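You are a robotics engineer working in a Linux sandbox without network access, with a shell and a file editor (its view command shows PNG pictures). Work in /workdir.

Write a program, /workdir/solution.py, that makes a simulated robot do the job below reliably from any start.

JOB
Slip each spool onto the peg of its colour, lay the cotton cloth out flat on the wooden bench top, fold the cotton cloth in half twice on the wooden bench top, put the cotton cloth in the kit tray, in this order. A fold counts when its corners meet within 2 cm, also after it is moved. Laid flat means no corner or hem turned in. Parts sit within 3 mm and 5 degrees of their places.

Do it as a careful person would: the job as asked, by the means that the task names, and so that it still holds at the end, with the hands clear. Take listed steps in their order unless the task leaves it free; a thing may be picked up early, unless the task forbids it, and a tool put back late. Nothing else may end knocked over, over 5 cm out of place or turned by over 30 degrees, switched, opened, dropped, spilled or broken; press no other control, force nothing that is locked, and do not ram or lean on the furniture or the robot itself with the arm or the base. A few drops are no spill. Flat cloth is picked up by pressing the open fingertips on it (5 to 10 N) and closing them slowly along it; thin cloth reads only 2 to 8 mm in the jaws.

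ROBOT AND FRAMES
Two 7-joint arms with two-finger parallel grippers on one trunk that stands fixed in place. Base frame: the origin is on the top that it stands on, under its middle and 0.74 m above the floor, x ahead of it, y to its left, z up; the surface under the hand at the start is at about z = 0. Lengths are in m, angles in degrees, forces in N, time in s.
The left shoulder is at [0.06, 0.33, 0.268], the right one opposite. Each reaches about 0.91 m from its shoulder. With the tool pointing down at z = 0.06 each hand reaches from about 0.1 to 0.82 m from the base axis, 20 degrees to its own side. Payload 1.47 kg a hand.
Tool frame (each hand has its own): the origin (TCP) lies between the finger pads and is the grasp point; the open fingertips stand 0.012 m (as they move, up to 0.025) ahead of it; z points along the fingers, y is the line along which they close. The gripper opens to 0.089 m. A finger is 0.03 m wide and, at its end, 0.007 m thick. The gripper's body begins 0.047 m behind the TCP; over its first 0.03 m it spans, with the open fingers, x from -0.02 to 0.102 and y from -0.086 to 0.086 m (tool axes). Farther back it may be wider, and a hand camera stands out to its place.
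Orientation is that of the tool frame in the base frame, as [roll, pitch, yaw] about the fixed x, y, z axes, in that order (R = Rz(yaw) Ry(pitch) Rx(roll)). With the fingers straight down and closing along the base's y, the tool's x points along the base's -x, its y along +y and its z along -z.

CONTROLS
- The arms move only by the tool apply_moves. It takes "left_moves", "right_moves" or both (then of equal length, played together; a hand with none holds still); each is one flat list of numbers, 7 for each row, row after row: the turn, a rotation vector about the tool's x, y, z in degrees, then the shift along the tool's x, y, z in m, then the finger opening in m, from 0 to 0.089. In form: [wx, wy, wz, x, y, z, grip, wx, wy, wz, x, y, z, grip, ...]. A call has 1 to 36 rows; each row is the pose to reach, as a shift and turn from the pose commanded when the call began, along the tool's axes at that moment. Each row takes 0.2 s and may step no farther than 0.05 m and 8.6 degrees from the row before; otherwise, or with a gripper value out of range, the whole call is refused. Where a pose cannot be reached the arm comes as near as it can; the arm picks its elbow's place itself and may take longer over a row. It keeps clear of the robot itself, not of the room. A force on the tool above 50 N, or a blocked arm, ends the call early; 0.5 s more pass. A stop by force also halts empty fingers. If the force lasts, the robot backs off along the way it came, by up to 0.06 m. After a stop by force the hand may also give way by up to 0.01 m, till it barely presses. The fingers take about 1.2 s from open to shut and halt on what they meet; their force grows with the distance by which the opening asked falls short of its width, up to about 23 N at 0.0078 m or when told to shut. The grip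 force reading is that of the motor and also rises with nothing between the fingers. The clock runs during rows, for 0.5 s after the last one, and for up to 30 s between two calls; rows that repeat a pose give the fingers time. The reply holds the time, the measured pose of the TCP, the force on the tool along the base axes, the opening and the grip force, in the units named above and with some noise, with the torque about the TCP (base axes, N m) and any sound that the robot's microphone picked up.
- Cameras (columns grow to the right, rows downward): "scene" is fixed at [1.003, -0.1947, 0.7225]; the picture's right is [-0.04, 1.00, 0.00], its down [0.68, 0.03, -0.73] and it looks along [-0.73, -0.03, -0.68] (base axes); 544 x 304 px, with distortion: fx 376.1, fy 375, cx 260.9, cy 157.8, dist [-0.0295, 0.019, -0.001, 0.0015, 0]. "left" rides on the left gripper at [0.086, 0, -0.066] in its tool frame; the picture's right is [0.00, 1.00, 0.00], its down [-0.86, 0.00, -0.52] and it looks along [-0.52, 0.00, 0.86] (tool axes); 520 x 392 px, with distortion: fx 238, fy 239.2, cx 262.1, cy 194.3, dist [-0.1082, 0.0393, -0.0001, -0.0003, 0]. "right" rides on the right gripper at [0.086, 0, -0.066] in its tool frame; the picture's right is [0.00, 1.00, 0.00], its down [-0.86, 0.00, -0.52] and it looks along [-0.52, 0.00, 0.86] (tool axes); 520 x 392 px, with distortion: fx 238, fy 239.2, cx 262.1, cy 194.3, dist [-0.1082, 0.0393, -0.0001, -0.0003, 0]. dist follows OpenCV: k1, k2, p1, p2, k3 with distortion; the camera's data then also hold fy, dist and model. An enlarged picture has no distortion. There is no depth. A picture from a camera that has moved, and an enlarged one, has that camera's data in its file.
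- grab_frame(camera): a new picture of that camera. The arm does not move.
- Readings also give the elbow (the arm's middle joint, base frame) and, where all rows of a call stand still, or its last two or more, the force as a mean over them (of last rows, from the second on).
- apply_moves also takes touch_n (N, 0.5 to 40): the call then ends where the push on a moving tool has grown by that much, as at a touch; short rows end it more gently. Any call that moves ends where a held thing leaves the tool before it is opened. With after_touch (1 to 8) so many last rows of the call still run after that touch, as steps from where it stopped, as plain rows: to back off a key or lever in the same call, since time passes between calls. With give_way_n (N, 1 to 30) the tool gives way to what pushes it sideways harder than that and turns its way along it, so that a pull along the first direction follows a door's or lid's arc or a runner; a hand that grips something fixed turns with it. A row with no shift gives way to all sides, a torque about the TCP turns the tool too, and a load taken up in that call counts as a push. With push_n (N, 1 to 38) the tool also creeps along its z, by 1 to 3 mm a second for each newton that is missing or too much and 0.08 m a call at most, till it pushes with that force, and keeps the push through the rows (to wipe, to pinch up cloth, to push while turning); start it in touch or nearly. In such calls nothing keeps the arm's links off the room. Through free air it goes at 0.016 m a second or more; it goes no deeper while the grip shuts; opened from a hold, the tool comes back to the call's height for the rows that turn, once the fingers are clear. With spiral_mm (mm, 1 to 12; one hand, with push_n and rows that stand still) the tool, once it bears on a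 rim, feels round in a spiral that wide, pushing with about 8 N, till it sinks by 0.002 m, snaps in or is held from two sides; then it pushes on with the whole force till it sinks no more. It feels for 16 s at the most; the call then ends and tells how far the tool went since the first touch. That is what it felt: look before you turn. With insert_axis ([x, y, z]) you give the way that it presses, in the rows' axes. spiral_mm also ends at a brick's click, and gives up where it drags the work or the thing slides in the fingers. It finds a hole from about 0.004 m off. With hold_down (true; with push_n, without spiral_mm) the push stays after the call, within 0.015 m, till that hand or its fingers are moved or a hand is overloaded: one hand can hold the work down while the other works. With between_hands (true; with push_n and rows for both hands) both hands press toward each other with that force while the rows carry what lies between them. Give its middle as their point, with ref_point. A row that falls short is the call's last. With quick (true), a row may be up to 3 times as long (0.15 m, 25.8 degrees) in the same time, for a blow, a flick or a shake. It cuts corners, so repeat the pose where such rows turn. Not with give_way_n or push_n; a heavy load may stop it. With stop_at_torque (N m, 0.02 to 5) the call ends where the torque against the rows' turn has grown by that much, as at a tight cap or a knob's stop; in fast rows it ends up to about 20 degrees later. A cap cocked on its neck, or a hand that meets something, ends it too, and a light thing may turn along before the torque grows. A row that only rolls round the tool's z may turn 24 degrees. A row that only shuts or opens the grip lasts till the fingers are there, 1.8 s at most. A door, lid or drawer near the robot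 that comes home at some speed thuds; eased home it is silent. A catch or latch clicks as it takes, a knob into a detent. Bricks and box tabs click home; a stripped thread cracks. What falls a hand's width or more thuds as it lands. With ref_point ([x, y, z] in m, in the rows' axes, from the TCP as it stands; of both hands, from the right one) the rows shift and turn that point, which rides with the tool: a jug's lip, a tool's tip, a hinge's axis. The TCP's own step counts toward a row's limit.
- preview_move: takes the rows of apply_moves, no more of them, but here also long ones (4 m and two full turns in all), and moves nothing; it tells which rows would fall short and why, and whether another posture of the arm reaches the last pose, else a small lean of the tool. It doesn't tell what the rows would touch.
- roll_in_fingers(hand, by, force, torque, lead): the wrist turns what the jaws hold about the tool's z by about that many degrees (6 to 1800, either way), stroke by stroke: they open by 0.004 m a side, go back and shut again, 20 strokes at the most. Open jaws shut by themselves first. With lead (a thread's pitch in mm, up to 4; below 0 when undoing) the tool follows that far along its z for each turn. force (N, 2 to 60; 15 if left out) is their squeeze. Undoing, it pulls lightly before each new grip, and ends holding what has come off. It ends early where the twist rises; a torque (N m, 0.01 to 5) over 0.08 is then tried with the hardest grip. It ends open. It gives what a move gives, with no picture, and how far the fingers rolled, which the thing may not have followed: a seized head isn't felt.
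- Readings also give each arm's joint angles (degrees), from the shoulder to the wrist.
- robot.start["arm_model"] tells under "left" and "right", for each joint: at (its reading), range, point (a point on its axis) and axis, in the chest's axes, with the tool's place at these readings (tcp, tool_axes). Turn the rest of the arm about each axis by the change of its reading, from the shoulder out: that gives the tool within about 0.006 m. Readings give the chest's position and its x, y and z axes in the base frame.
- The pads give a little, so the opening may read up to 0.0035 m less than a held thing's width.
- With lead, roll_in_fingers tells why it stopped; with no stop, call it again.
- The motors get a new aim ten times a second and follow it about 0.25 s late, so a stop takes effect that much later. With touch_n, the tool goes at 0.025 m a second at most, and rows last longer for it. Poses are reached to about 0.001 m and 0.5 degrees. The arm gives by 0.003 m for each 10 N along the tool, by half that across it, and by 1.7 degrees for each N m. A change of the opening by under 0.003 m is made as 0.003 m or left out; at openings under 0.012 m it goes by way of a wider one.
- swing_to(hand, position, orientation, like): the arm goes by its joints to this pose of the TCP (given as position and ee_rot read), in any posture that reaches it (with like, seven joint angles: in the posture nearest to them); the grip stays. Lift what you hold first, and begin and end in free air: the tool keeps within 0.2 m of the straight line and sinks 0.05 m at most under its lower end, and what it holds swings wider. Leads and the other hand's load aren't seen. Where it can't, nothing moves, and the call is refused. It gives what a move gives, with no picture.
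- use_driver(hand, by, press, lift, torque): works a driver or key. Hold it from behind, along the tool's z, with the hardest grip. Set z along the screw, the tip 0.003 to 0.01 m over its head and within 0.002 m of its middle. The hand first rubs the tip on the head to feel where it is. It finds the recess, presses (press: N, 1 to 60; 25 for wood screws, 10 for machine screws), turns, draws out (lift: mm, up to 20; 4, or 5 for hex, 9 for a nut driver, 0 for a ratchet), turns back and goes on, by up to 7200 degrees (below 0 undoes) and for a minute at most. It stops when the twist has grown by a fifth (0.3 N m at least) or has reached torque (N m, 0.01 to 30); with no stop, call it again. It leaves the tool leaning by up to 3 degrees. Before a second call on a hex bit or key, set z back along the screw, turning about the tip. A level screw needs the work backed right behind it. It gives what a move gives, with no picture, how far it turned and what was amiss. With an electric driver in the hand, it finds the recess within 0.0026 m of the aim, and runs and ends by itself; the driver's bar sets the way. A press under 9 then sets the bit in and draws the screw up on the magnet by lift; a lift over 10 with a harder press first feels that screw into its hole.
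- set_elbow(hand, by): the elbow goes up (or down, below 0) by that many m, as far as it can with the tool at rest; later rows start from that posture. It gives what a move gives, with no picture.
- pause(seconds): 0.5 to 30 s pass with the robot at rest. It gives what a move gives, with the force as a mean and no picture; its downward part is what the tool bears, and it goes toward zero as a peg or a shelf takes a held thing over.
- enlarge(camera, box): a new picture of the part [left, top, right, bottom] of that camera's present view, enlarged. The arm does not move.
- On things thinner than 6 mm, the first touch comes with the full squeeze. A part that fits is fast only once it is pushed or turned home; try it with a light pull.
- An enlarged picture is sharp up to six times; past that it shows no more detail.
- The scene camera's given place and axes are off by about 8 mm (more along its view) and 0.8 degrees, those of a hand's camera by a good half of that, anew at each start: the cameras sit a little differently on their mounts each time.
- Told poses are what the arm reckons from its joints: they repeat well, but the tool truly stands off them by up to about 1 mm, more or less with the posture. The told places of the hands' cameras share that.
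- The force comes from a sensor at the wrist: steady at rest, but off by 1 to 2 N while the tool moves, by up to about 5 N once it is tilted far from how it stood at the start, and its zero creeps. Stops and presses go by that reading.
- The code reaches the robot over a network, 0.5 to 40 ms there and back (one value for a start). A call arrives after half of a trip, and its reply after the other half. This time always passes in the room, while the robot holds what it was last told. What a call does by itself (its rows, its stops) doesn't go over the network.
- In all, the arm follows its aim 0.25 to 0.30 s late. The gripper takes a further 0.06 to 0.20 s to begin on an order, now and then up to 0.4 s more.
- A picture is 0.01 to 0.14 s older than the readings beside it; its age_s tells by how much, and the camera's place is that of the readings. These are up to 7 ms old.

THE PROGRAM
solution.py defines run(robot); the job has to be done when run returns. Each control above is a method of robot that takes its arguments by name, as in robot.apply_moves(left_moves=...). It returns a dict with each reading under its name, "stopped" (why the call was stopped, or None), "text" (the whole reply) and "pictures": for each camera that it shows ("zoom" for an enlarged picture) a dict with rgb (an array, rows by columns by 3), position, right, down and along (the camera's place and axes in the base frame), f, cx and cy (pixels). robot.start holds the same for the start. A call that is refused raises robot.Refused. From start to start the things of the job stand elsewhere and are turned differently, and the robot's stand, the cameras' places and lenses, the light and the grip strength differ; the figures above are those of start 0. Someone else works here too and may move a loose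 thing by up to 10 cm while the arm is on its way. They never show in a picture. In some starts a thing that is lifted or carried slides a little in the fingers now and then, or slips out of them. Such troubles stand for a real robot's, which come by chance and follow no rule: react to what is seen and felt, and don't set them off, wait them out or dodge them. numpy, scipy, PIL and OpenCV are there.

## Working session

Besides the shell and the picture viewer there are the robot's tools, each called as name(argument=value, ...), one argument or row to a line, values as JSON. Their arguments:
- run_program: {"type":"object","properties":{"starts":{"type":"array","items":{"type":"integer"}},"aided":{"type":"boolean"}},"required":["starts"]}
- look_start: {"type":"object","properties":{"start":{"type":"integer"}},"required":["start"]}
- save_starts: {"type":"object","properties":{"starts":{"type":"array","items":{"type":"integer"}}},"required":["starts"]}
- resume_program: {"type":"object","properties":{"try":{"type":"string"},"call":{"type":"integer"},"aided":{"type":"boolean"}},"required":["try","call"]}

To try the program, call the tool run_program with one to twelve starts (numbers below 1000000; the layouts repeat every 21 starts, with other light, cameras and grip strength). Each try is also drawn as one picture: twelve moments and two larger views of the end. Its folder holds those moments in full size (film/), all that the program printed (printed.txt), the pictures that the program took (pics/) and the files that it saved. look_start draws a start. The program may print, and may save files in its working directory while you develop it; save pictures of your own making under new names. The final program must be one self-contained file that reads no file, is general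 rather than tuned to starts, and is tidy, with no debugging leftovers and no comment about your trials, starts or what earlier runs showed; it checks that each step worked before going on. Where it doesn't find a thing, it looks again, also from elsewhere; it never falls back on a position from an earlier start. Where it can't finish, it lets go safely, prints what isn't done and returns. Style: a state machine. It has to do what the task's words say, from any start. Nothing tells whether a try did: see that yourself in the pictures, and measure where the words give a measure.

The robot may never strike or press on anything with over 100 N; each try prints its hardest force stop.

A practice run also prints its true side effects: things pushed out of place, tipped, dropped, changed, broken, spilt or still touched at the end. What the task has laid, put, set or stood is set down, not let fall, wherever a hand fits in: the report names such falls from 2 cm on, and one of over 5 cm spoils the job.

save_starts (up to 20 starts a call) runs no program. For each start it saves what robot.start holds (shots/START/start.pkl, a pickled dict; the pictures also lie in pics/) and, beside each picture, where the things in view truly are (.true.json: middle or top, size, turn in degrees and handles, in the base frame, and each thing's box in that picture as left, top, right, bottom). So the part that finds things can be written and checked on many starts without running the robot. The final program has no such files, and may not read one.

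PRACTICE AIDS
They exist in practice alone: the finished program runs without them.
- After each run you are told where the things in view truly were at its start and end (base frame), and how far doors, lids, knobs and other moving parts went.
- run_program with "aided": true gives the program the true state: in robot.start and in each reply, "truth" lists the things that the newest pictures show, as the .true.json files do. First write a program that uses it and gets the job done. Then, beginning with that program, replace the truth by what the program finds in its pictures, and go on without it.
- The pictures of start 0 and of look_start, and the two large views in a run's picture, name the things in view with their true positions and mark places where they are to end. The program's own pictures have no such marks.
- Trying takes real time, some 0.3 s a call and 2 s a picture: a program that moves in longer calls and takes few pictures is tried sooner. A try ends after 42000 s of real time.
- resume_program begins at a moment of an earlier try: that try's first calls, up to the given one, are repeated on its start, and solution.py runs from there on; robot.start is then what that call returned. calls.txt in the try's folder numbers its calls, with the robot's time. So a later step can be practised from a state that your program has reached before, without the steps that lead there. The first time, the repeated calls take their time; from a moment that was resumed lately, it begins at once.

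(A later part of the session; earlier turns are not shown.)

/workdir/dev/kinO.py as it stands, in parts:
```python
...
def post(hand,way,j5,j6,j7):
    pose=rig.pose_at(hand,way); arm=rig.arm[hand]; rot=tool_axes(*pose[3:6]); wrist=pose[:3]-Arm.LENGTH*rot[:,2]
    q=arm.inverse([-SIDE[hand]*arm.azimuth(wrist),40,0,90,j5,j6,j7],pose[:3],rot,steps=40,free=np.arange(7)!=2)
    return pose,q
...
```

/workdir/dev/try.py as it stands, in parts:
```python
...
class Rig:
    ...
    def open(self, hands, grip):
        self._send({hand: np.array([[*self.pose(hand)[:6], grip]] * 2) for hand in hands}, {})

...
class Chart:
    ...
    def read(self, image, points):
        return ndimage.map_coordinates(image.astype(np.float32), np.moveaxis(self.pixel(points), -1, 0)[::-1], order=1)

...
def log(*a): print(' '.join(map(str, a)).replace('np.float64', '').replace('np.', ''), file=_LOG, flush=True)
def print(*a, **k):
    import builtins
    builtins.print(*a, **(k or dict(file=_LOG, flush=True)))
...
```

run_program(
  starts=[126,127,128,131,132,133,134,137,138,140,141,150],
  aided=true,
)

```text
start 126: the program ran to its end; ended at 505 s after 268 calls; force stops 0; side effects: none; picture: runs/043_start126/film.png
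truly, at the start (base frame, m): twine spool middle [0.4, 0.128, 0.027], turned -14.0 degrees; twine spool middle [0.386, 0.028, 0.027], turned -14.0 degrees; twine spool middle [0.524, 0.087, 0.027], turned -14.0 degrees; twine spool middle [0.476, -0.004, 0.027], turned -14.0 degrees; cotton cloth middle [0.206, -0.63, 0.023], its own corners [[0.118, -0.717, 0.009], [0.224, -0.697, 0.001], [0.267, -0.711, 0.032], [0.175, -0.555, 0.001]], 27% lying open; wooden bench top top [0.217, -0.12, 0.0], turned 90.0 degrees; kit tray top [0.444, 0.057, 0.006], turned 166.0 degrees; kit tray middle [0.437, 0.026, 0.025], turned 166.0 degrees
truly, at the end (base frame, m): twine spool middle [0.495, -0.112, 0.027], turned -31.0 degrees; twine spool middle [0.437, -0.097, 0.027], turned -22.0 degrees; twine spool middle [0.379, -0.081, 0.027], turned -40.0 degrees; twine spool middle [0.322, -0.065, 0.027], turned -35.0 degrees; cotton cloth middle [0.437, 0.06, 0.009], its own corners [[0.374, 0.16, 0.01], [0.374, 0.161, 0.008], [0.368, 0.159, 0.008], [0.38, 0.16, 0.008]], 26% lying open; wooden bench top top [0.217, -0.12, 0.0], turned 90.0 degrees; kit tray top [0.45, 0.065, 0.006], turned 165.0 degrees; kit tray middle [0.441, 0.034, 0.025], turned 165.0 degrees

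start 127: the program ran to its end; ended at 461 s after 242 calls; force stops 1, the hardest at 50 N; side effects: none; picture: runs/043_start127/film.png
truly, at the start (base frame, m): twine spool middle [0.298, 0.312, 0.027], turned 86.0 degrees; twine spool middle [0.398, 0.315, 0.027], turned 86.0 degrees; twine spool middle [0.316, 0.441, 0.027], turned 86.0 degrees; twine spool middle [0.414, 0.41, 0.027], turned 86.0 degrees; cotton cloth middle [0.325, -0.259, 0.025], its own corners [[0.236, -0.337, 0.003], [0.325, -0.317, 0.025], [0.4, -0.356, 0.001], [0.31, -0.148, 0.001]], 26% lying open; wooden bench top top [0.218, 0.23, 0.0], turned 90.0 degrees; kit tray top [0.36, 0.368, 0.006], turned -94.0 degrees; kit tray middle [0.391, 0.366, 0.025], turned -94.0 degrees
truly, at the end (base frame, m): twine spool middle [0.522, 0.447, 0.027], turned 105.0 degrees; twine spool middle [0.52, 0.388, 0.027], turned 96.0 degrees; twine spool middle [0.516, 0.327, 0.027], turned 63.0 degrees; twine spool middle [0.512, 0.268, 0.027], turned 66.0 degrees; cotton cloth middle [0.354, 0.373, 0.009], its own corners [[0.274, 0.46, 0.007], [0.283, 0.46, 0.007], [0.269, 0.456, 0.012], [0.272, 0.459, 0.013]], 26% lying open; wooden bench top top [0.218, 0.23, 0.0], turned 90.0 degrees; kit tray top [0.359, 0.368, 0.006], turned -94.0 degrees; kit tray middle [0.391, 0.366, 0.025], turned -94.0 degrees

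start 128: the program ran to its end; ended at 394 s after 211 calls; force stops 0; side effects: none; picture: runs/043_start128/film.png
truly, at the start (base frame, m): twine spool middle [0.406, 0.414, 0.027], turned -5.0 degrees; twine spool middle [0.407, 0.313, 0.027], turned -5.0 degrees; twine spool middle [0.535, 0.392, 0.027], turned -5.0 degrees; twine spool middle [0.501, 0.295, 0.027], turned -5.0 degrees; cotton cloth middle [0.31, -0.317, 0.024], its own corners [[0.234, -0.409, 0.004], [0.303, -0.358, 0.022], [0.433, -0.393, 0.01], [0.286, -0.225, 0.001]], 25% lying open; wooden bench top top [0.218, 0.18, 0.0], turned 90.0 degrees; kit tray top [0.461, 0.35, 0.006], turned 175.0 degrees; kit tray middle [0.458, 0.319, 0.025], turned 175.0 degrees
truly, at the end (base frame, m): twine spool middle [0.537, 0.183, 0.027], turned -35.0 degrees; twine spool middle [0.477, 0.188, 0.027], turned -21.0 degrees; twine spool middle [0.418, 0.193, 0.027], turned -34.0 degrees; twine spool middle [0.358, 0.198, 0.027], turned -25.0 degrees; cotton cloth middle [0.456, 0.347, 0.009], its own corners [[0.378, 0.439, 0.008], [0.38, 0.437, 0.009], [0.384, 0.44, 0.007], [0.389, 0.439, 0.008]], 26% lying open; wooden bench top top [0.218, 0.18, 0.0], turned 90.0 degrees; kit tray top [0.461, 0.349, 0.006], turned 175.0 degrees; kit tray middle [0.458, 0.317, 0.025], turned 175.0 degrees

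start 131: the program ran to its end; ended at 477 s after 256 calls; force stops 0; side effects: none; picture: runs/043_start131/film.png
truly, at the start (base frame, m): twine spool middle [0.446, 0.281, 0.027], turned -173.0 degrees; twine spool middle [0.423, 0.378, 0.027], turned -173.0 degrees; twine spool middle [0.316, 0.273, 0.027], turned -173.0 degrees; twine spool middle [0.328, 0.376, 0.027], turned -173.0 degrees; cotton cloth middle [0.253, -0.3, 0.022], its own corners [[0.219, -0.426, 0.018], [0.294, -0.336, 0.008], [0.326, -0.326, 0.008], [0.195, -0.239, 0.001]], 23% lying open; wooden bench top top [0.218, 0.23, 0.0], turned 90.0 degrees; kit tray top [0.379, 0.331, 0.006], turned 7.0 degrees; kit tray middle [0.375, 0.362, 0.025], turned 7.0 degrees
truly, at the end (base frame, m): twine spool middle [0.271, 0.479, 0.027], turned -127.0 degrees; twine spool middle [0.33, 0.485, 0.027], turned -151.0 degrees; twine spool middle [0.39, 0.492, 0.027], turned -135.0 degrees; twine spool middle [0.449, 0.499, 0.027], turned -159.0 degrees; cotton cloth middle [0.367, 0.334, 0.009], its own corners [[0.274, 0.401, 0.014], [0.273, 0.406, 0.007], [0.273, 0.403, 0.007], [0.277, 0.4, 0.008]], 26% lying open; wooden bench top top [0.218, 0.23, 0.0], turned 90.0 degrees; kit tray top [0.379, 0.331, 0.006], turned 7.0 degrees; kit tray middle [0.375, 0.363, 0.025], turned 7.0 degrees

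start 132: the program ran to its end; ended at 820 s after 438 calls; force stops 0; side effects: none; picture: runs/043_start132/film.png
truly, at the start (base frame, m): twine spool middle [0.376, 0.237, 0.027], turned 150.0 degrees; twine spool middle [0.416, 0.329, 0.027], turned 150.0 degrees; twine spool middle [0.268, 0.31, 0.027], turned 150.0 degrees; twine spool middle [0.339, 0.385, 0.027], turned 150.0 degrees; cotton cloth middle [0.23, -0.342, 0.025], its own corners [[0.204, -0.465, 0.001], [0.276, -0.387, 0.001], [0.287, -0.361, 0.003], [0.178, -0.259, 0.001]], 24% lying open; wooden bench top top [0.168, 0.18, 0.0], turned 90.0 degrees; kit tray top [0.353, 0.318, 0.006], turned -30.0 degrees; kit tray middle [0.368, 0.345, 0.025], turned -30.0 degrees
truly, at the end (base frame, m): twine spool middle [0.357, 0.507, 0.027], turned -164.0 degrees; twine spool middle [0.408, 0.476, 0.027], turned 172.0 degrees; twine spool middle [0.46, 0.445, 0.027], turned 170.0 degrees; twine spool middle [0.513, 0.414, 0.027], turned 148.0 degrees; cotton cloth middle [0.345, 0.327, 0.009], its own corners [[0.317, 0.439, 0.016], [0.312, 0.437, 0.008], [0.314, 0.439, 0.007], [0.316, 0.441, 0.007]], 26% lying open; wooden bench top top [0.168, 0.18, 0.0], turned 90.0 degrees; kit tray top [0.354, 0.324, 0.006], turned -31.0 degrees; kit tray middle [0.37, 0.351, 0.025], turned -31.0 degrees

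start 133: the program ran to its end; ended at 363 s after 197 calls; force stops 0; side effects: none; picture: runs/043_start133/film.png
truly, at the start (base frame, m): twine spool middle [0.463, 0.205, 0.027], turned -132.0 degrees; twine spool middle [0.382, 0.264, 0.027], turned -132.0 degrees; twine spool middle [0.369, 0.114, 0.027], turned -132.0 degrees; twine spool middle [0.311, 0.2, 0.027], turned -132.0 degrees; cotton cloth middle [0.285, -0.361, 0.022], its own corners [[0.199, -0.453, 0.001], [0.303, -0.394, 0.001], [0.412, -0.392, 0.008], [0.206, -0.273, 0.001]], 29% lying open; wooden bench top top [0.218, 0.13, 0.0], turned 90.0 degrees; kit tray top [0.38, 0.199, 0.006], turned 48.0 degrees; kit tray middle [0.356, 0.22, 0.025], turned 48.0 degrees
truly, at the end (base frame, m): twine spool middle [0.201, 0.23, 0.027], turned -148.0 degrees; twine spool middle [0.24, 0.276, 0.027], turned -136.0 degrees; twine spool middle [0.28, 0.321, 0.027], turned -98.0 degrees; twine spool middle [0.319, 0.366, 0.027], turned -96.0 degrees; cotton cloth middle [0.372, 0.196, 0.008], its own corners [[0.366, 0.317, 0.008], [0.362, 0.314, 0.008], [0.361, 0.315, 0.007], [0.372, 0.313, 0.01]], 26% lying open; wooden bench top top [0.218, 0.13, 0.0], turned 90.0 degrees; kit tray top [0.38, 0.195, 0.006], turned 49.0 degrees; kit tray middle [0.356, 0.215, 0.025], turned 49.0 degrees

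start 134: the program ran to its end; ended at 425 s after 227 calls; force stops 0; side effects: none; picture: runs/043_start134/film.png
truly, at the start (base frame, m): twine spool middle [0.391, 0.236, 0.027], turned 158.0 degrees; twine spool middle [0.418, 0.333, 0.027], turned 158.0 degrees; twine spool middle [0.274, 0.293, 0.027], turned 158.0 degrees; twine spool middle [0.334, 0.377, 0.027], turned 158.0 degrees; cotton cloth middle [0.264, -0.358, 0.026], its own corners [[0.221, -0.457, 0.001], [0.3, -0.385, 0.001], [0.396, -0.385, 0.001], [0.187, -0.276, 0.001]], 27% lying open; wooden bench top top [0.218, 0.18, 0.0], turned 90.0 degrees; kit tray top [0.357, 0.313, 0.006], turned -22.0 degrees; kit tray middle [0.368, 0.342, 0.025], turned -22.0 degrees
truly, at the end (base frame, m): twine spool middle [0.335, 0.501, 0.027], turned -155.0 degrees; twine spool middle [0.391, 0.477, 0.027], turned -179.0 degrees; twine spool middle [0.446, 0.455, 0.027], turned -177.0 degrees; twine spool middle [0.502, 0.432, 0.027], turned 160.0 degrees; cotton cloth middle [0.352, 0.316, 0.014], its own corners [[0.304, 0.428, 0.008], [0.335, 0.242, 0.007], [0.301, 0.434, 0.007], [0.307, 0.43, 0.008]], 25% lying open; wooden bench top top [0.218, 0.18, 0.0], turned 90.0 degrees; kit tray top [0.358, 0.319, 0.006], turned -22.0 degrees; kit tray middle [0.37, 0.348, 0.025], turned -22.0 degrees

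start 137: the program ran to its end; ended at 474 s after 249 calls; force stops 0; side effects: none; picture: runs/043_start137/film.png
truly, at the start (base frame, m): twine spool middle [0.465, 0.252, 0.027], turned 161.0 degrees; twine spool middle [0.489, 0.35, 0.027], turned 161.0 degrees; twine spool middle [0.346, 0.304, 0.027], turned 161.0 degrees; twine spool middle [0.402, 0.391, 0.027], turned 161.0 degrees; cotton cloth middle [0.314, -0.249, 0.024], its own corners [[0.254, -0.363, 0.001], [0.33, -0.295, 0.026], [0.389, -0.289, 0.011], [0.25, -0.18, 0.001]], 22% lying open; wooden bench top top [0.218, 0.23, 0.0], turned 90.0 degrees; kit tray top [0.428, 0.327, 0.006], turned -19.0 degrees; kit tray middle [0.438, 0.357, 0.025], turned -19.0 degrees
truly, at the end (base frame, m): twine spool middle [0.396, 0.507, 0.027], turned -177.0 degrees; twine spool middle [0.453, 0.486, 0.027], turned -180.0 degrees; twine spool middle [0.509, 0.466, 0.027], turned -178.0 degrees; twine spool middle [0.566, 0.446, 0.027], turned 164.0 degrees; cotton cloth middle [0.444, 0.337, 0.016], its own corners [[0.373, 0.432, 0.007], [0.394, 0.427, 0.018], [0.398, 0.436, 0.02], [0.375, 0.432, 0.009]], 26% lying open; wooden bench top top [0.218, 0.23, 0.0], turned 90.0 degrees; kit tray top [0.428, 0.327, 0.006], turned -19.0 degrees; kit tray middle [0.439, 0.357, 0.025], turned -19.0 degrees

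start 138: the program ran to its end; ended at 395 s after 210 calls; force stops 1, the hardest at 50 N; side effects: none; picture: runs/043_start138/film.png
truly, at the start (base frame, m): twine spool middle [0.453, 0.334, 0.027], turned -102.0 degrees; twine spool middle [0.353, 0.344, 0.027], turned -102.0 degrees; twine spool middle [0.417, 0.208, 0.027], turned -102.0 degrees; twine spool middle [0.324, 0.253, 0.027], turned -102.0 degrees; cotton cloth middle [0.312, -0.343, 0.026], its own corners [[0.224, -0.427, 0.013], [0.313, -0.405, 0.001], [0.407, -0.431, 0.004], [0.303, -0.241, 0.001]], 24% lying open; kit tray top [0.384, 0.287, 0.006], turned 78.0 degrees; kit tray middle [0.353, 0.293, 0.025], turned 78.0 degrees
truly, at the end (base frame, m): twine spool middle [0.213, 0.23, 0.027], turned -135.0 degrees; twine spool middle [0.225, 0.289, 0.027], turned -118.0 degrees; twine spool middle [0.237, 0.348, 0.027], turned -76.0 degrees; twine spool middle [0.249, 0.407, 0.027], turned -63.0 degrees; cotton cloth middle [0.373, 0.303, 0.011], its own corners [[0.326, 0.401, 0.022], [0.334, 0.399, 0.023], [0.332, 0.4, 0.022], [0.325, 0.393, 0.026]], 23% lying open; wooden bench top top [0.218, 0.18, 0.0], turned 90.0 degrees; kit tray top [0.385, 0.287, 0.006], turned 79.0 degrees; kit tray middle [0.355, 0.293, 0.025], turned 79.0 degrees

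start 140: the program ran to its end; ended at 353 s after 192 calls; force stops 0; side effects: none; picture: runs/043_start140/film.png
truly, at the start (base frame, m): twine spool middle [0.331, 0.387, 0.027], turned 12.0 degrees; twine spool middle [0.361, 0.292, 0.027], turned 12.0 degrees; twine spool middle [0.46, 0.405, 0.027], turned 12.0 degrees; twine spool middle [0.456, 0.302, 0.027], turned 12.0 degrees; cotton cloth middle [0.286, -0.321, 0.022], its own corners [[0.246, -0.44, 0.001], [0.325, -0.354, 0.001], [0.424, -0.346, 0.023], [0.196, -0.218, 0.001]], 28% lying open; wooden bench top top [0.218, 0.13, 0.0], turned 90.0 degrees; kit tray top [0.401, 0.343, 0.006], turned -168.0 degrees; kit tray middle [0.408, 0.312, 0.025], turned -168.0 degrees
truly, at the end (base frame, m): twine spool middle [0.525, 0.207, 0.027], turned -15.0 degrees; twine spool middle [0.466, 0.194, 0.027], turned 1.0 degrees; twine spool middle [0.407, 0.18, 0.027], turned -21.0 degrees; twine spool middle [0.349, 0.168, 0.027], turned -14.0 degrees; cotton cloth middle [0.393, 0.347, 0.009], its own corners [[0.29, 0.408, 0.009], [0.294, 0.408, 0.008], [0.292, 0.408, 0.007], [0.292, 0.407, 0.01]], 26% lying open; wooden bench top top [0.218, 0.13, 0.0], turned 90.0 degrees; kit tray top [0.402, 0.342, 0.006], turned -168.0 degrees; kit tray middle [0.409, 0.311, 0.025], turned -168.0 degrees

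start 141: the program ran to its end; ended at 1287 s after 634 calls; force stops 0; side effects: none; picture: runs/043_start141/film.png
truly, at the start (base frame, m): twine spool middle [0.415, 0.229, 0.027], turned -158.0 degrees; twine spool middle [0.369, 0.318, 0.027], turned -158.0 degrees; twine spool middle [0.291, 0.19, 0.027], turned -158.0 degrees; twine spool middle [0.277, 0.292, 0.027], turned -158.0 degrees; cotton cloth middle [0.278, -0.383, 0.021], its own corners [[0.177, -0.444, 0.001], [0.288, -0.44, 0.003], [0.342, -0.483, 0.012], [0.278, -0.264, 0.001]], 23% lying open; wooden bench top top [0.167, 0.13, 0.0], turned 90.0 degrees; kit tray top [0.338, 0.261, 0.006], turned 22.0 degrees; kit tray middle [0.326, 0.29, 0.025], turned 22.0 degrees
truly, at the end (base frame, m): twine spool middle [0.204, 0.378, 0.027], turned -122.0 degrees; twine spool middle [0.26, 0.399, 0.027], turned -139.0 degrees; twine spool middle [0.316, 0.42, 0.027], turned -109.0 degrees; twine spool middle [0.372, 0.441, 0.027], turned -130.0 degrees; cotton cloth middle [0.483, -0.147, 0.012], its own corners [[0.506, 0.052, 0.001], [0.435, -0.101, 0.002], [0.453, -0.198, 0.013], [0.42, -0.233, 0.014]], 29% lying open; kit tray top [0.343, 0.261, 0.006], turned 20.0 degrees; kit tray middle [0.332, 0.29, 0.025], turned 20.0 degrees

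start 150: the program ran to its end; ended at 1088 s after 552 calls; force stops 0; side effects: none; picture: runs/043_start150/film.png
truly, at the start (base frame, m): twine spool middle [0.243, 0.301, 0.027], turned 67.0 degrees; twine spool middle [0.339, 0.271, 0.027], turned 67.0 degrees; twine spool middle [0.303, 0.417, 0.027], turned 67.0 degrees; twine spool middle [0.385, 0.355, 0.027], turned 67.0 degrees; cotton cloth middle [0.315, -0.363, 0.024], its own corners [[0.258, -0.474, 0.001], [0.327, -0.406, 0.024], [0.368, -0.386, 0.001], [0.221, -0.314, 0.001]], 21% lying open; wooden bench top top [0.218, 0.18, 0.0], turned 90.0 degrees; kit tray top [0.32, 0.333, 0.006], turned -113.0 degrees; kit tray middle [0.349, 0.321, 0.025], turned -113.0 degrees
truly, at the end (base frame, m): twine spool middle [0.501, 0.349, 0.027], turned 78.0 degrees; twine spool middle [0.476, 0.294, 0.027], turned 73.0 degrees; twine spool middle [0.453, 0.24, 0.027], turned 33.0 degrees; twine spool middle [0.428, 0.184, 0.027], turned 42.0 degrees; cotton cloth middle [0.313, 0.341, 0.009], its own corners [[0.266, 0.443, 0.014], [0.265, 0.446, 0.013], [0.267, 0.447, 0.012], [0.264, 0.442, 0.015]], 26% lying open; wooden bench top top [0.218, 0.18, 0.0], turned 90.0 degrees; kit tray top [0.319, 0.331, 0.006], turned -114.0 degrees; kit tray middle [0.348, 0.318, 0.025], turned -114.0 degrees
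```

```bash
cd /workdir; python3 dev/seq.py 043; python3 dev/stows.py 043; grep -h -B3 -A3 'STOP.*\(50\|above\|force on the tool r\)' runs/043_start127/log.txt runs/043_start138/log.txt | cut -c1-260 | head -5; grep -n STOP runs/043_start127/log.txt runs/043_start138/log.txt | grep -v 'as much as was asked' | cut -c1-300
```

```text
126 M M [79:0.27] d(0.6) [91:0.51] L0(#0:2.7 H0.25,279) [110:0.51] L0(#1:2.3 H0.21,296) [129:0.55] L180(#0:2.4 H0.30,334) [147:0.67] h [160:1.0] h [173:1.0] sm [197:1.0] F1 [213:0.5/14] b [220:0.51/15] F2 [236:0.25/17] R [246:0.26/17] b [253:0.26/18] STOW [267:0.26/12] FIN t 502.1 real 1120 

127 M M [72:0.26] L0(#0:2.2 H0.29,304) [90:0.76] h [103:0.98] sm [121:0.98] L0(#0:0.9 H0.29,347) [135:0.82] h [148:1.0] sm [161:1.0] F1 [177:0.5/12] b [184:0.5/12] F2 [203:0.27/14] R [212:0.26/18] b [219:0.26/21] STOW !<stopped in row 8 (left hand): the force on th> [227:0.26/21] STOW [241:0.26/15] FIN t 458.6 real 968 

128 M M [72:0.25] L0(#0:1.6 H0.21,256) [91:0.56] L180(#0:2.1 H0.30,312) [109:0.71] h [122:0.99] sm [139:1.0] F1 [155:0.49/22] b [162:0.49/27] F2 [180:0.25/17] R [189:0.26/17] b [196:0.25/17] STOW [210:0.26/11] FIN t 393.1 real 868 

131 M !<stopped in row 6 (left hand): the held thing > M M [92:0.23] d(0.09) [104:0.39] L180(#2:0.0 H0.14,274) [124:0.45] h [139:0.71] L180(#0:3.7 H0.32,308) [157:0.77] h [170:0.99] sm [187:1.0] F1 [199:0.49/12] b [206:0.5/11] F2 [225:0.26/9] R [234:0.26/10] b [241:0.26/14] STOW [255:0.26/9] FIN t 475.6 real 1076 

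132 M M [73:0.24] L0(#1:1.3 H0.10,349) [91:0.33] L0(fresh0:1.6 H0.13,254) [110:0.28] L180(#0:1.0 H0.07,337) [128:0.28] L0(fresh0:1.6 H0.11,254) [147:0.28] L180(#0:1.0 H0.27,226) [166:0.42] L180(#0:1.4 H0.27,298) [185:0.42] L180(#0:2.5 H0.22,322) [203:0.37] L0(fresh0:2.2 H0.30,252) [222:0.51] L0(#0:1.7 H0.26,329) [240:0.67] h [253:0.98] h [266:0.98] L0(#0:2.0 H0.28,331) [284:0.73] h [297:1.0] sm [318:1.0] h [331:1.0] F1 [347:0.52/18] b [354:0.52/18] F2 [372:0.26/10] R [382:0.26/11] b [389:0.24/16] STOW !<a corner is doubled up between the fingers> [405:0.24/14] STOW !<a corner is doubled up between the fingers> [421:0.25/12] STOW [437:0.26/10] FIN t 818.4 real 1945 

133 M M [76:0.29] L0(#0:2.3 H0.30,332) [91:0.78] h [104:1.0] sm [125:1.0] F1 [141:0.5/8] b [148:0.52/10] F2 [166:0.26/12] R [175:0.26/9] b [182:0.24/9] STOW [196:0.26/12] FIN t 360.4 real 755 

134 M M [74:0.27] L0(#0:2.5 H0.27,283) [93:0.65] L180(#0:2.4 H0.28,306) [108:0.68] h [121:1.0] h [134:1.0] sm [155:1.0] F1 [171:0.5/12] b [178:0.53/12] F2 [196:0.27/11] R [205:0.27/21] b [212:0.26/23] STOW [226:0.25/195] FIN t 422.9 real 939 

137 M !<stopped in row 8 (left hand): the held thing > M M [80:0.22] d(0.01) [94:0.4] L0(#0:1.7 H0.19,281) [113:0.42] L0(fresh0:1.6 H0.20,278) [132:0.55] L180(#0:3.4 H0.30,333) [150:0.79] h [163:0.99] sm [180:0.99] F1 [192:0.5/16] b [199:0.52/22] F2 [218:0.27/21] R [227:0.27/22] b [234:0.26/22] STOW [248:0.26/28] FIN t 471.5 real 1120 

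138 M M [76:0.24] L0(#0:1.8 H0.24,346) [94:0.78] h [107:1.0] sm [124:1.0] F1 [140:0.51/12] b [147:0.5/19] F2 !<stopped in row 7 (left hand): the force on th> [161:0.5/19] F2 [179:0.24/11] R [188:0.26/11] b [195:0.25/12] STOW [209:0.23/11] FIN t 392.6 real 771 

140 M M [72:0.28] L0(#0:2.0 H0.30,327) [90:0.8] h [103:1.0] sm [120:1.0] F1 [136:0.5/7] b [143:0.53/11] F2 [161:0.26/7] R [170:0.24/7] b [177:0.24/10] STOW [191:0.26/4] FIN t 350.6 real 747 

141 M M [75:0.23] L0(#0:0.9 H0.05,285) [94:0.41] L180(#0:3.1 H0.13,308) [116:0.45] L180(#0:2.8 H0.12,285) [135:0.46] L180(#0:2.8 H0.17,320) [153:0.28] L0(fresh0:2.8 H0.15,247) [172:0.33] L180(#0:2.2 H0.06,331) [190:0.44] L0(#0:1.9 H0.10,315) [209:0.43] L180(#0:2.7 H0.08,322) [227:0.62] L180(#0:2.7 H0.09,308) [245:0.58] L180(#0:3.3 H0.15,320) [263:0.48] L0(fresh0:2.2 H0.19,238) [290:0.38] L0(#0:1.7 H0.14,303) [308:0.4] L0(fresh0:1.6 H0.09,242) [327:0.36] L0(#0:1.7 H0.09,310) [345:0.39] L180(#0:1.7 H0.06,326) [363:0.37] L0(fresh0:2.2 H0.13,241) [382:0.28] h [396:0.27] L180(#0:1.8 H0.21,308) [415:0.43] L180(#0:1.8 H0.11,291) [434:0.49] L180(#0:2.4 H0.19,306) [452:0.51] L180(#0:2.4 H0.20,315) [470:0.47] L180(#0:3.2 H0.20,305) [488:0.53] L0(fresh0:3.4 H0.18,252) [507:0.44] L0(#0:2.2 H0.09,321) [525:0.43] L180(#0:2.9 H0.07,349) [543:0.41] L0(fresh0:2.2 H0.17,266) [566:0.36] L180(#0:1.1 H0.31,259) [585:0.42] L180(#0:1.8 H0.25,280) [604:0.35] L0(fresh0:2.2 H0.19,243) [623:0.38] L180(#0:1.7 H0.09,342) t 1287.5 real 3611 

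150 M M [79:0.21] L180(#2:0.9 H0.12,306) [97:0.33] L180(#0:1.2 H0.11,277) [116:0.28] L0(fresh0:1.6 H0.13,303) [135:0.26] L180(#0:1.6 H0.13,346) [153:0.31] L0(fresh0:1.6 H0.13,259) [172:0.3] L180(#0:0.8 H0.08,271) [191:0.29] L0(#0:1.7 H0.04,277) [210:0.26] L0(fresh0:2.2 H0.10,309) [228:0.31] h [242:0.33] L180(#0:1.8 H0.30,306) [260:0.77] h [273:0.97] L0(#0:2.7 H0.30,309) [291:0.79] h [304:0.98] L0(#0:1.8 H0.28,338) [318:0.82] h [331:0.99] L0(#0:1.5 H0.26,335) [346:0.83] h [359:0.99] L0(#0:1.5 H0.28,322) [377:0.82] h [390:1.0] L0(#0:1.4 H0.32,334) [408:0.86] h [421:1.0] L0(#0:1.5 H0.28,324) [439:0.82] h [452:1.0] sm [469:1.0] F1 [481:0.5/13] b [488:0.52/22] F2 [506:0.27/7] R [515:0.26/6] b [522:0.26/9] STOW [551:0.26/7] FIN t 1086.3 real 2743 

043_126 top 28 -> 23 ends [-86, -85, 92, 99] len 181 w [33, 33] F [7, 11, 11] [-154,-11,-45] [127,6,24] preC [-4, -9, 2, -14] 
043_127 top 18 -> 25 ends [-83, -78, 96, 99] len 177 w [37, 37] F [6, 9, 7] [-143,-3,-46] [137,1,24] preC [-5, -14, 0, -7] 
043_128 top 17 -> 25 ends [-86, -82, 91, 98] len 178 w [27, 32] F [4, 6, 7] [-144,-4,-46] [156,-13,48] preC [0, -4, -6, -14] 
043_131 top 17 -> 25 ends [-78, -77, 99, 101] len 178 w [35, 35] F [8, 9, 10] [-133,4,-34] [147,-3,24] preC [-1, -3, 1, -4] 
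043_132 top 14 -> 24 ends [-82, -78, 95, 98] len 177 w [33, 36] F [9, 12, 11] [-170,-18,-29] [110,12,21] preC [-1, -1, -2, -9] 
043_133 top 20 -> 23 ends [-87, -84, 93, 95] len 179 w [31, 31] F [6, 9, 9] [179,-30,-35] [99,16,18] preC [0, -4, 0, -7] 
043_134 top 24 -> 31 ends [-86, -69, 96, 96] len 173 w [35, 35] F [6, 7, 6] [-162,-12,-32] [118,9,22] preC [-1, -18, 0, -8] 
043_137 top 25 -> 41 ends [-90, -84, 89, 94] len 178 w [28, 28] F [2, 3, 1] [-159,-11,-32] [121,8,23] preC [5, -15, -13, -2] 
043_138 top 14 -> 40 ends [-74, -58, 86, 103] len 160 w [32, 36] F [6, 8, 6] [-152,-10,-45] [128,5,24] preC [2, -7, -4, -6] 
043_140 top 18 -> 27 ends [-84, -80, 95, 97] len 178 w [32, 36] F [7, 12, 9] [-128,9,-45] [128,8,39] preC [1, -6, -1, -3] 
043_150 top 15 -> 23 ends [-83, -76, 94, 100] len 176 w [31, 28] F [6, 9, 5] [-164,-14,-31] [117,10,22] preC [-2, 1, 1, -4] 
STATE stow t 400.8 real 760
  [220] t=407.1 l p=[0.6664, 0.0632, 0.0886] o=[-6, -6, -52] F=[0.1, 0.1, 0.5] w=0.0795 gf=0.0 j=[5, 48, 6, 82, 56, 63, 151]  
  [220] t=407.1 r p=[0.6675, -0.188, 0.0887] o=[6, -6, 52] F=[0.8, 0.8, 0.2] w=0.0799 gf=0.0 j=[3, 47, -9, 82, 60, 77, 142]  
  [221] t=409.4 l p=[0.6416, 0.0075, 0.0027] o=[-6, -5, -52] F=[-0.1, 0.1, 0.9] w=0.0795 gf=0.1 j=[9, 56, 9, 82, 60, 53, 145]  STOP stopped in row 8 (left hand): the force on the tool passed its limit at 50 N (the readings are from after the 
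  [221] t=409.4 r p=[0.6415, -0.1319, 0.0051] o=[6, -5, 52] F=[0.2, 0.7, -0.5] w=0.0799 gf=0.1 j=[8, 52, -7, 88, 66, 66, 135]  STOP stopped in row 8 (left hand): the force on the tool passed its limit at 50 N (the readings are from after the 
runs/043_start127/log.txt:318:  [221] t=409.4 l p=[0.6416, 0.0075, 0.0027] o=[-6, -5, -52] F=[-0.1, 0.1, 0.9] w=0.0795 gf=0.1 j=[9, 56, 9, 82, 60, 53, 145]  STOP stopped in row 8 (left hand): the force on the tool passed its limit at 50 N (the readings are from after the 
runs/043_start127/log.txt:319:  [221] t=409.4 r p=[0.6415, -0.1319, 0.0051] o=[6, -5, 52] F=[0.2, 0.7, -0.5] w=0.0799 gf=0.1 j=[8, 52, -7, 88, 66, 66, 135]  STOP stopped in row 8 (left hand): the force on the tool passed its limit at 50 N (the readings are from after the 
runs/043_start138/log.txt:199:  [151] t=274.3 l p=[0.6417, 0.038, 0.0049] o=[-7, -6, -52] F=[1.0, -0.2, -0.9] w=0.0796 gf=0.0 j=[9, 54, 5, 84, 62, 57, 142]  STOP stopped in row 7 (left hand): the force on the tool passed its limit at 50 N (the readings are from after the 
runs/043_start138/log.txt:200:  [151] t=274.3 r p=[0.6411, -0.1539, 0.0052] o=[6, -5, 52] F=[-0.2, 0.5, 0.9] w=0.0796 gf=0.0 j=[-1, 52, 3, 88, 58, 64, 136]  STOP stopped in row 7 (left hand): the force on the tool passed its limit at 50 N (the readings are from after the 
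```

```bash
cd /workdir && cat > dev/f1.py <<'E'
import sys,glob,re,numpy as np
T=lambda l:np.array(eval(re.search(r'(\[\[.*?\]\])',l)[1]))
for run in sys.argv[1:]:
  for d in sorted(glob.glob(f'/workdir/runs/{run}_start*')):
    L=open(d+'/log.txt').read().split('\n')
    for i,l in enumerate(L):
        if not l.startswith('STATE fold_once'): continue
        pre=T([x for x in L[:i] if x.startswith('TRUE inspect')][-1])
        pin=next((x for x in L[i:] if x.startswith('PINCH')),None); post=[x for x in L[i:] if x.startswith('TRUE inspect')]
        if not post or 'failed' in pin: continue
        P,w=eval(pin[6:]); a,b=(np.array(P[h][0]) for h in ('left','right')); u=(a-b)/np.linalg.norm(a-b); n=np.array([-u[1],u[0]])
        off=[((pre[:,:2]-p)@n) for p in (a,b)]; al=(pre[:,:2]-(a+b)/2)@u
        mis=[round(float(off[0][al>0].sum()/2),1),round(float(off[1][al<0].sum()/2),1)]
        C=T(post[0]); out=[]
        for side in (al>0,al<0):
            k=np.flatnonzero(side); k=k[np.argsort(off[0][k])]; out.append((C[k[1]]-C[k[0]]).tolist()+[int(C[k[0],0]>400)])
        D=[np.linalg.norm(pre[0]-pre[2]),np.linalg.norm(pre[1]-pre[3])]
        print(d.split('/')[-1].replace('start',''),'head',round(np.degrees(np.arctan2(u[1],u[0]))),'mis',mis,'w',[int(x[0]*1e4) for x in w],'diag',np.round(D).astype(int).tolist(),'d(+n minus -n) L,R',out,'z',pre[:,2].tolist(),'yaw',[P[h][1] for h in P],[P[h][2] for h in P if any(P[h][2])])
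E
python3 dev/f1.py 041 042 043
```

```text
041_105 head 90 mis [2.0, 1.9] w [21, 23] diag [506, 496] d(+n minus -n) L,R [[-4, -5, 4, 0], [-2, -1, 4, 1]] z [4, 1, 1, 3] yaw [90, 90] []
041_106 head 90 mis [0.5, 4.0] w [19, 23] diag [506, 492] d(+n minus -n) L,R [[-9, -3, 1, 0], [-6, 0, 6, 1]] z [1, 9, 1, 1] yaw [90, 270] []
041_107 head 90 mis [0.1, 2.0] w [20, 20] diag [505, 495] d(+n minus -n) L,R [[-6, 1, 0, 0], [-9, 1, 5, 1]] z [1, 4, 1, 1] yaw [90, 270] []
041_108 head 89 mis [1.1, -1.1] w [23, 20] diag [504, 497] d(+n minus -n) L,R [[-6, -2, 0, 0], [-6, -4, 4, 1]] z [1, 4, 1, 2] yaw [90, 270] []
041_110 head 91 mis [-0.3, -0.7] w [26, 26] diag [501, 494] d(+n minus -n) L,R [[4, -2, 0, 0], [9, -2, 0, 1]] z [1, 1, 1, 1] yaw [91, 271] []
041_111 head 90 mis [-2.1, 0.0] w [23, 23] diag [506, 496] d(+n minus -n) L,R [[7, 0, 5, 0], [8, -1, 6, 1]] z [1, 6, 2, 8] yaw [90, 90] []
041_112 head 90 mis [3.1, 2.9] w [23, 23] diag [502, 501] d(+n minus -n) L,R [[-1, -2, 1, 0], [0, -1, 5, 1]] z [1, 1, 7, 5] yaw [90, 90] []
041_113 head 91 mis [0.8, 4.2] w [25, 19] diag [503, 496] d(+n minus -n) L,R [[7, 0, 1, 0], [8, 4, 2, 1]] z [2, 1, 1, 1] yaw [91, 271] []
041_115 head 90 mis [0.4, 0.0] w [23, 23] diag [502, 494] d(+n minus -n) L,R [[-7, -2, 2, 0], [-6, -4, 3, 1]] z [1, 1, 1, 1] yaw [90, 270] []
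041_115 head 90 mis [2.0, 1.0] w [23, 23] diag [502, 496] d(+n minus -n) L,R [[-2, -1, 1, 0], [-2, 0, 1, 1]] z [4, 1, 1, 11] yaw [90, 270] []
041_117 head 90 mis [-1.0, -1.0] w [23, 23] diag [503, 494] d(+n minus -n) L,R [[-7, 1, 0, 0], [-4, 0, 7, 1]] z [1, 7, 1, 4] yaw [90, 270] []
041_124 head 90 mis [1.0, 0.5] w [23, 20] diag [503, 492] d(+n minus -n) L,R [[-8, -4, 0, 0], [-7, -3, 4, 1]] z [1, 4, 1, 1] yaw [90, 270] []
041_272 head 89 mis [1.8, 2.8] w [23, 20] diag [507, 499] d(+n minus -n) L,R [[-6, -2, 1, 0], [-6, -1, 7, 1]] z [1, 10, 1, 1] yaw [89, 269] []
042_109 head 88 mis [-1.0, 0.5] w [26, 26] diag [498, 491] d(+n minus -n) L,R [[-2, 1, 0, 0], [-8, 0, 1, 1]] z [1, 1, 1, 1] yaw [88, 268] []
042_109 head 90 mis [2.5, 2.0] w [26, 19] diag [501, 494] d(+n minus -n) L,R [[-5, -4, 0, 0], [-2, -1, 8, 1]] z [1, 8, 1, 1] yaw [90, 270] []
042_114 head 90 mis [1.1, -0.1] w [23, 23] diag [503, 503] d(+n minus -n) L,R [[5, -3, 3, 0], [5, 1, 0, 1]] z [1, 1, 1, 3] yaw [90, 270] []
042_114 head 88 mis [3.9, -0.9] w [23, 20] diag [500, 492] d(+n minus -n) L,R [[9, -3, 11, 0], [14, -1, 0, 1]] z [10, 4, 1, 6] yaw [88, 268] []
042_118 head 75 mis [-4.2, -1.6] w [20, 20] diag [498, 501] d(+n minus -n) L,R [[1, 3, 1, 0], [0, 0, 1, 1]] z [1, 1, 1, 1] yaw [75, 255] []
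042_118 head 82 mis [-1.6, 0.9] w [20, 20] diag [500, 502] d(+n minus -n) L,R [[-4, 0, 1, 0], [-1, -5, 0, 1]] z [1, 1, 7, 1] yaw [82, 262] []
042_119 head 90 mis [-0.4, -1.6] w [23, 21] diag [505, 500] d(+n minus -n) L,R [[-3, -2, 1, 0], [-6, -3, 2, 1]] z [1, 1, 1, 1] yaw [90, 270] []
042_120 head 90 mis [1.6, 1.0] w [23, 20] diag [499, 491] d(+n minus -n) L,R [[10, 0, 1, 0], [3, 0, 1, 1]] z [1, 2, 1, 1] yaw [90, 90] []
042_120 head 90 mis [1.6, -0.0] w [23, 23] diag [503, 501] d(+n minus -n) L,R [[7, 0, 1, 0], [4, 0, 1, 1]] z [2, 1, 1, 1] yaw [90, 90] []
042_121 head 90 mis [-0.5, 3.0] w [23, 23] diag [503, 499] d(+n minus -n) L,R [[-4, -2, 1, 0], [-4, -3, 3, 1]] z [1, 2, 1, 1] yaw [90, 270] []
042_122 head 90 mis [2.4, 0.6] w [20, 23] diag [506, 497] d(+n minus -n) L,R [[-5, -4, 0, 0], [-4, -1, 4, 1]] z [1, 4, 1, 1] yaw [90, 270] []
042_123 head 90 mis [-0.5, 0.5] w [23, 21] diag [506, 494] d(+n minus -n) L,R [[-5, -2, 0, 0], [-9, 0, 12, 1]] z [1, 11, 1, 1] yaw [90, 270] []
042_129 head 90 mis [-0.0, 1.0] w [20, 20] diag [503, 499] d(+n minus -n) L,R [[2, 5, 1, 0], [6, -1, 7, 1]] z [1, 6, 1, 1] yaw [90, 270] []
042_145 head 91 mis [-0.6, -1.3] w [25, 25] diag [506, 493] d(+n minus -n) L,R [[-7, -3, 0, 0], [-9, -2, 3, 1]] z [1, 4, 1, 1] yaw [91, 271] []
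042_293 head 89 mis [2.3, -0.2] w [23, 19] diag [508, 497] d(+n minus -n) L,R [[-8, -2, 0, 0], [-7, -5, 6, 1]] z [1, 9, 1, 1] yaw [89, 269] []
043_126 head 83 mis [0.8, -1.4] w [22, 22] diag [504, 491] d(+n minus -n) L,R [[14, -1, 1, 0], [8, 1, 2, 1]] z [1, 1, 1, 1] yaw [83, 83] []
043_127 head 91 mis [0.8, 0.7] w [22, 22] diag [505, 495] d(+n minus -n) L,R [[12, -2, 0, 0], [10, -2, 1, 1]] z [1, 3, 1, 1] yaw [91, 271] []
043_128 head 89 mis [2.3, -0.8] w [23, 20] diag [503, 491] d(+n minus -n) L,R [[-6, -1, 0, 0], [-19, 1, 12, 1]] z [1, 1, 2, 11] yaw [89, 269] []
043_131 head 93 mis [-5.7, 0.2] w [23, 23] diag [501, 491] d(+n minus -n) L,R [[9, 4, 6, 0], [4, -4, 2, 1]] z [1, 7, 3, 6] yaw [92, 272] []
043_132 head 89 mis [0.1, -0.1] w [21, 23] diag [503, 491] d(+n minus -n) L,R [[9, 6, 14, 0], [7, -1, 4, 1]] z [2, 13, 5, 1] yaw [90, 90] []
043_133 head 90 mis [-0.1, 2.0] w [23, 19] diag [506, 499] d(+n minus -n) L,R [[-8, 0, 1, 0], [-6, -4, 0, 1]] z [1, 1, 1, 1] yaw [90, 90] []
043_134 head 83 mis [0.3, -0.8] w [19, 26] diag [504, 494] d(+n minus -n) L,R [[10, -1, 7, 0], [8, -1, 1, 1]] z [1, 1, 2, 7] yaw [83, 263] []
043_137 head 91 mis [-2.3, 1.7] w [23, 19] diag [503, 491] d(+n minus -n) L,R [[-10, 3, 0, 0], [-12, 4, 9, 1]] z [1, 13, 1, 1] yaw [91, 271] []
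043_138 head 90 mis [0.4, -1.5] w [23, 23] diag [503, 489] d(+n minus -n) L,R [[-8, -5, 4, 0], [-7, 2, 9, 1]] z [1, 8, 1, 5] yaw [90, 270] []
043_140 head 90 mis [1.6, 2.5] w [23, 23] diag [506, 497] d(+n minus -n) L,R [[-5, -2, 0, 0], [-7, -1, 2, 1]] z [1, 1, 1, 1] yaw [90, 270] []
043_150 head 87 mis [-0.8, -3.1] w [19, 23] diag [502, 494] d(+n minus -n) L,R [[-1, -3, 1, 0], [-3, 7, 11, 1]] z [1, 11, 1, 1] yaw [88, 268] []
```

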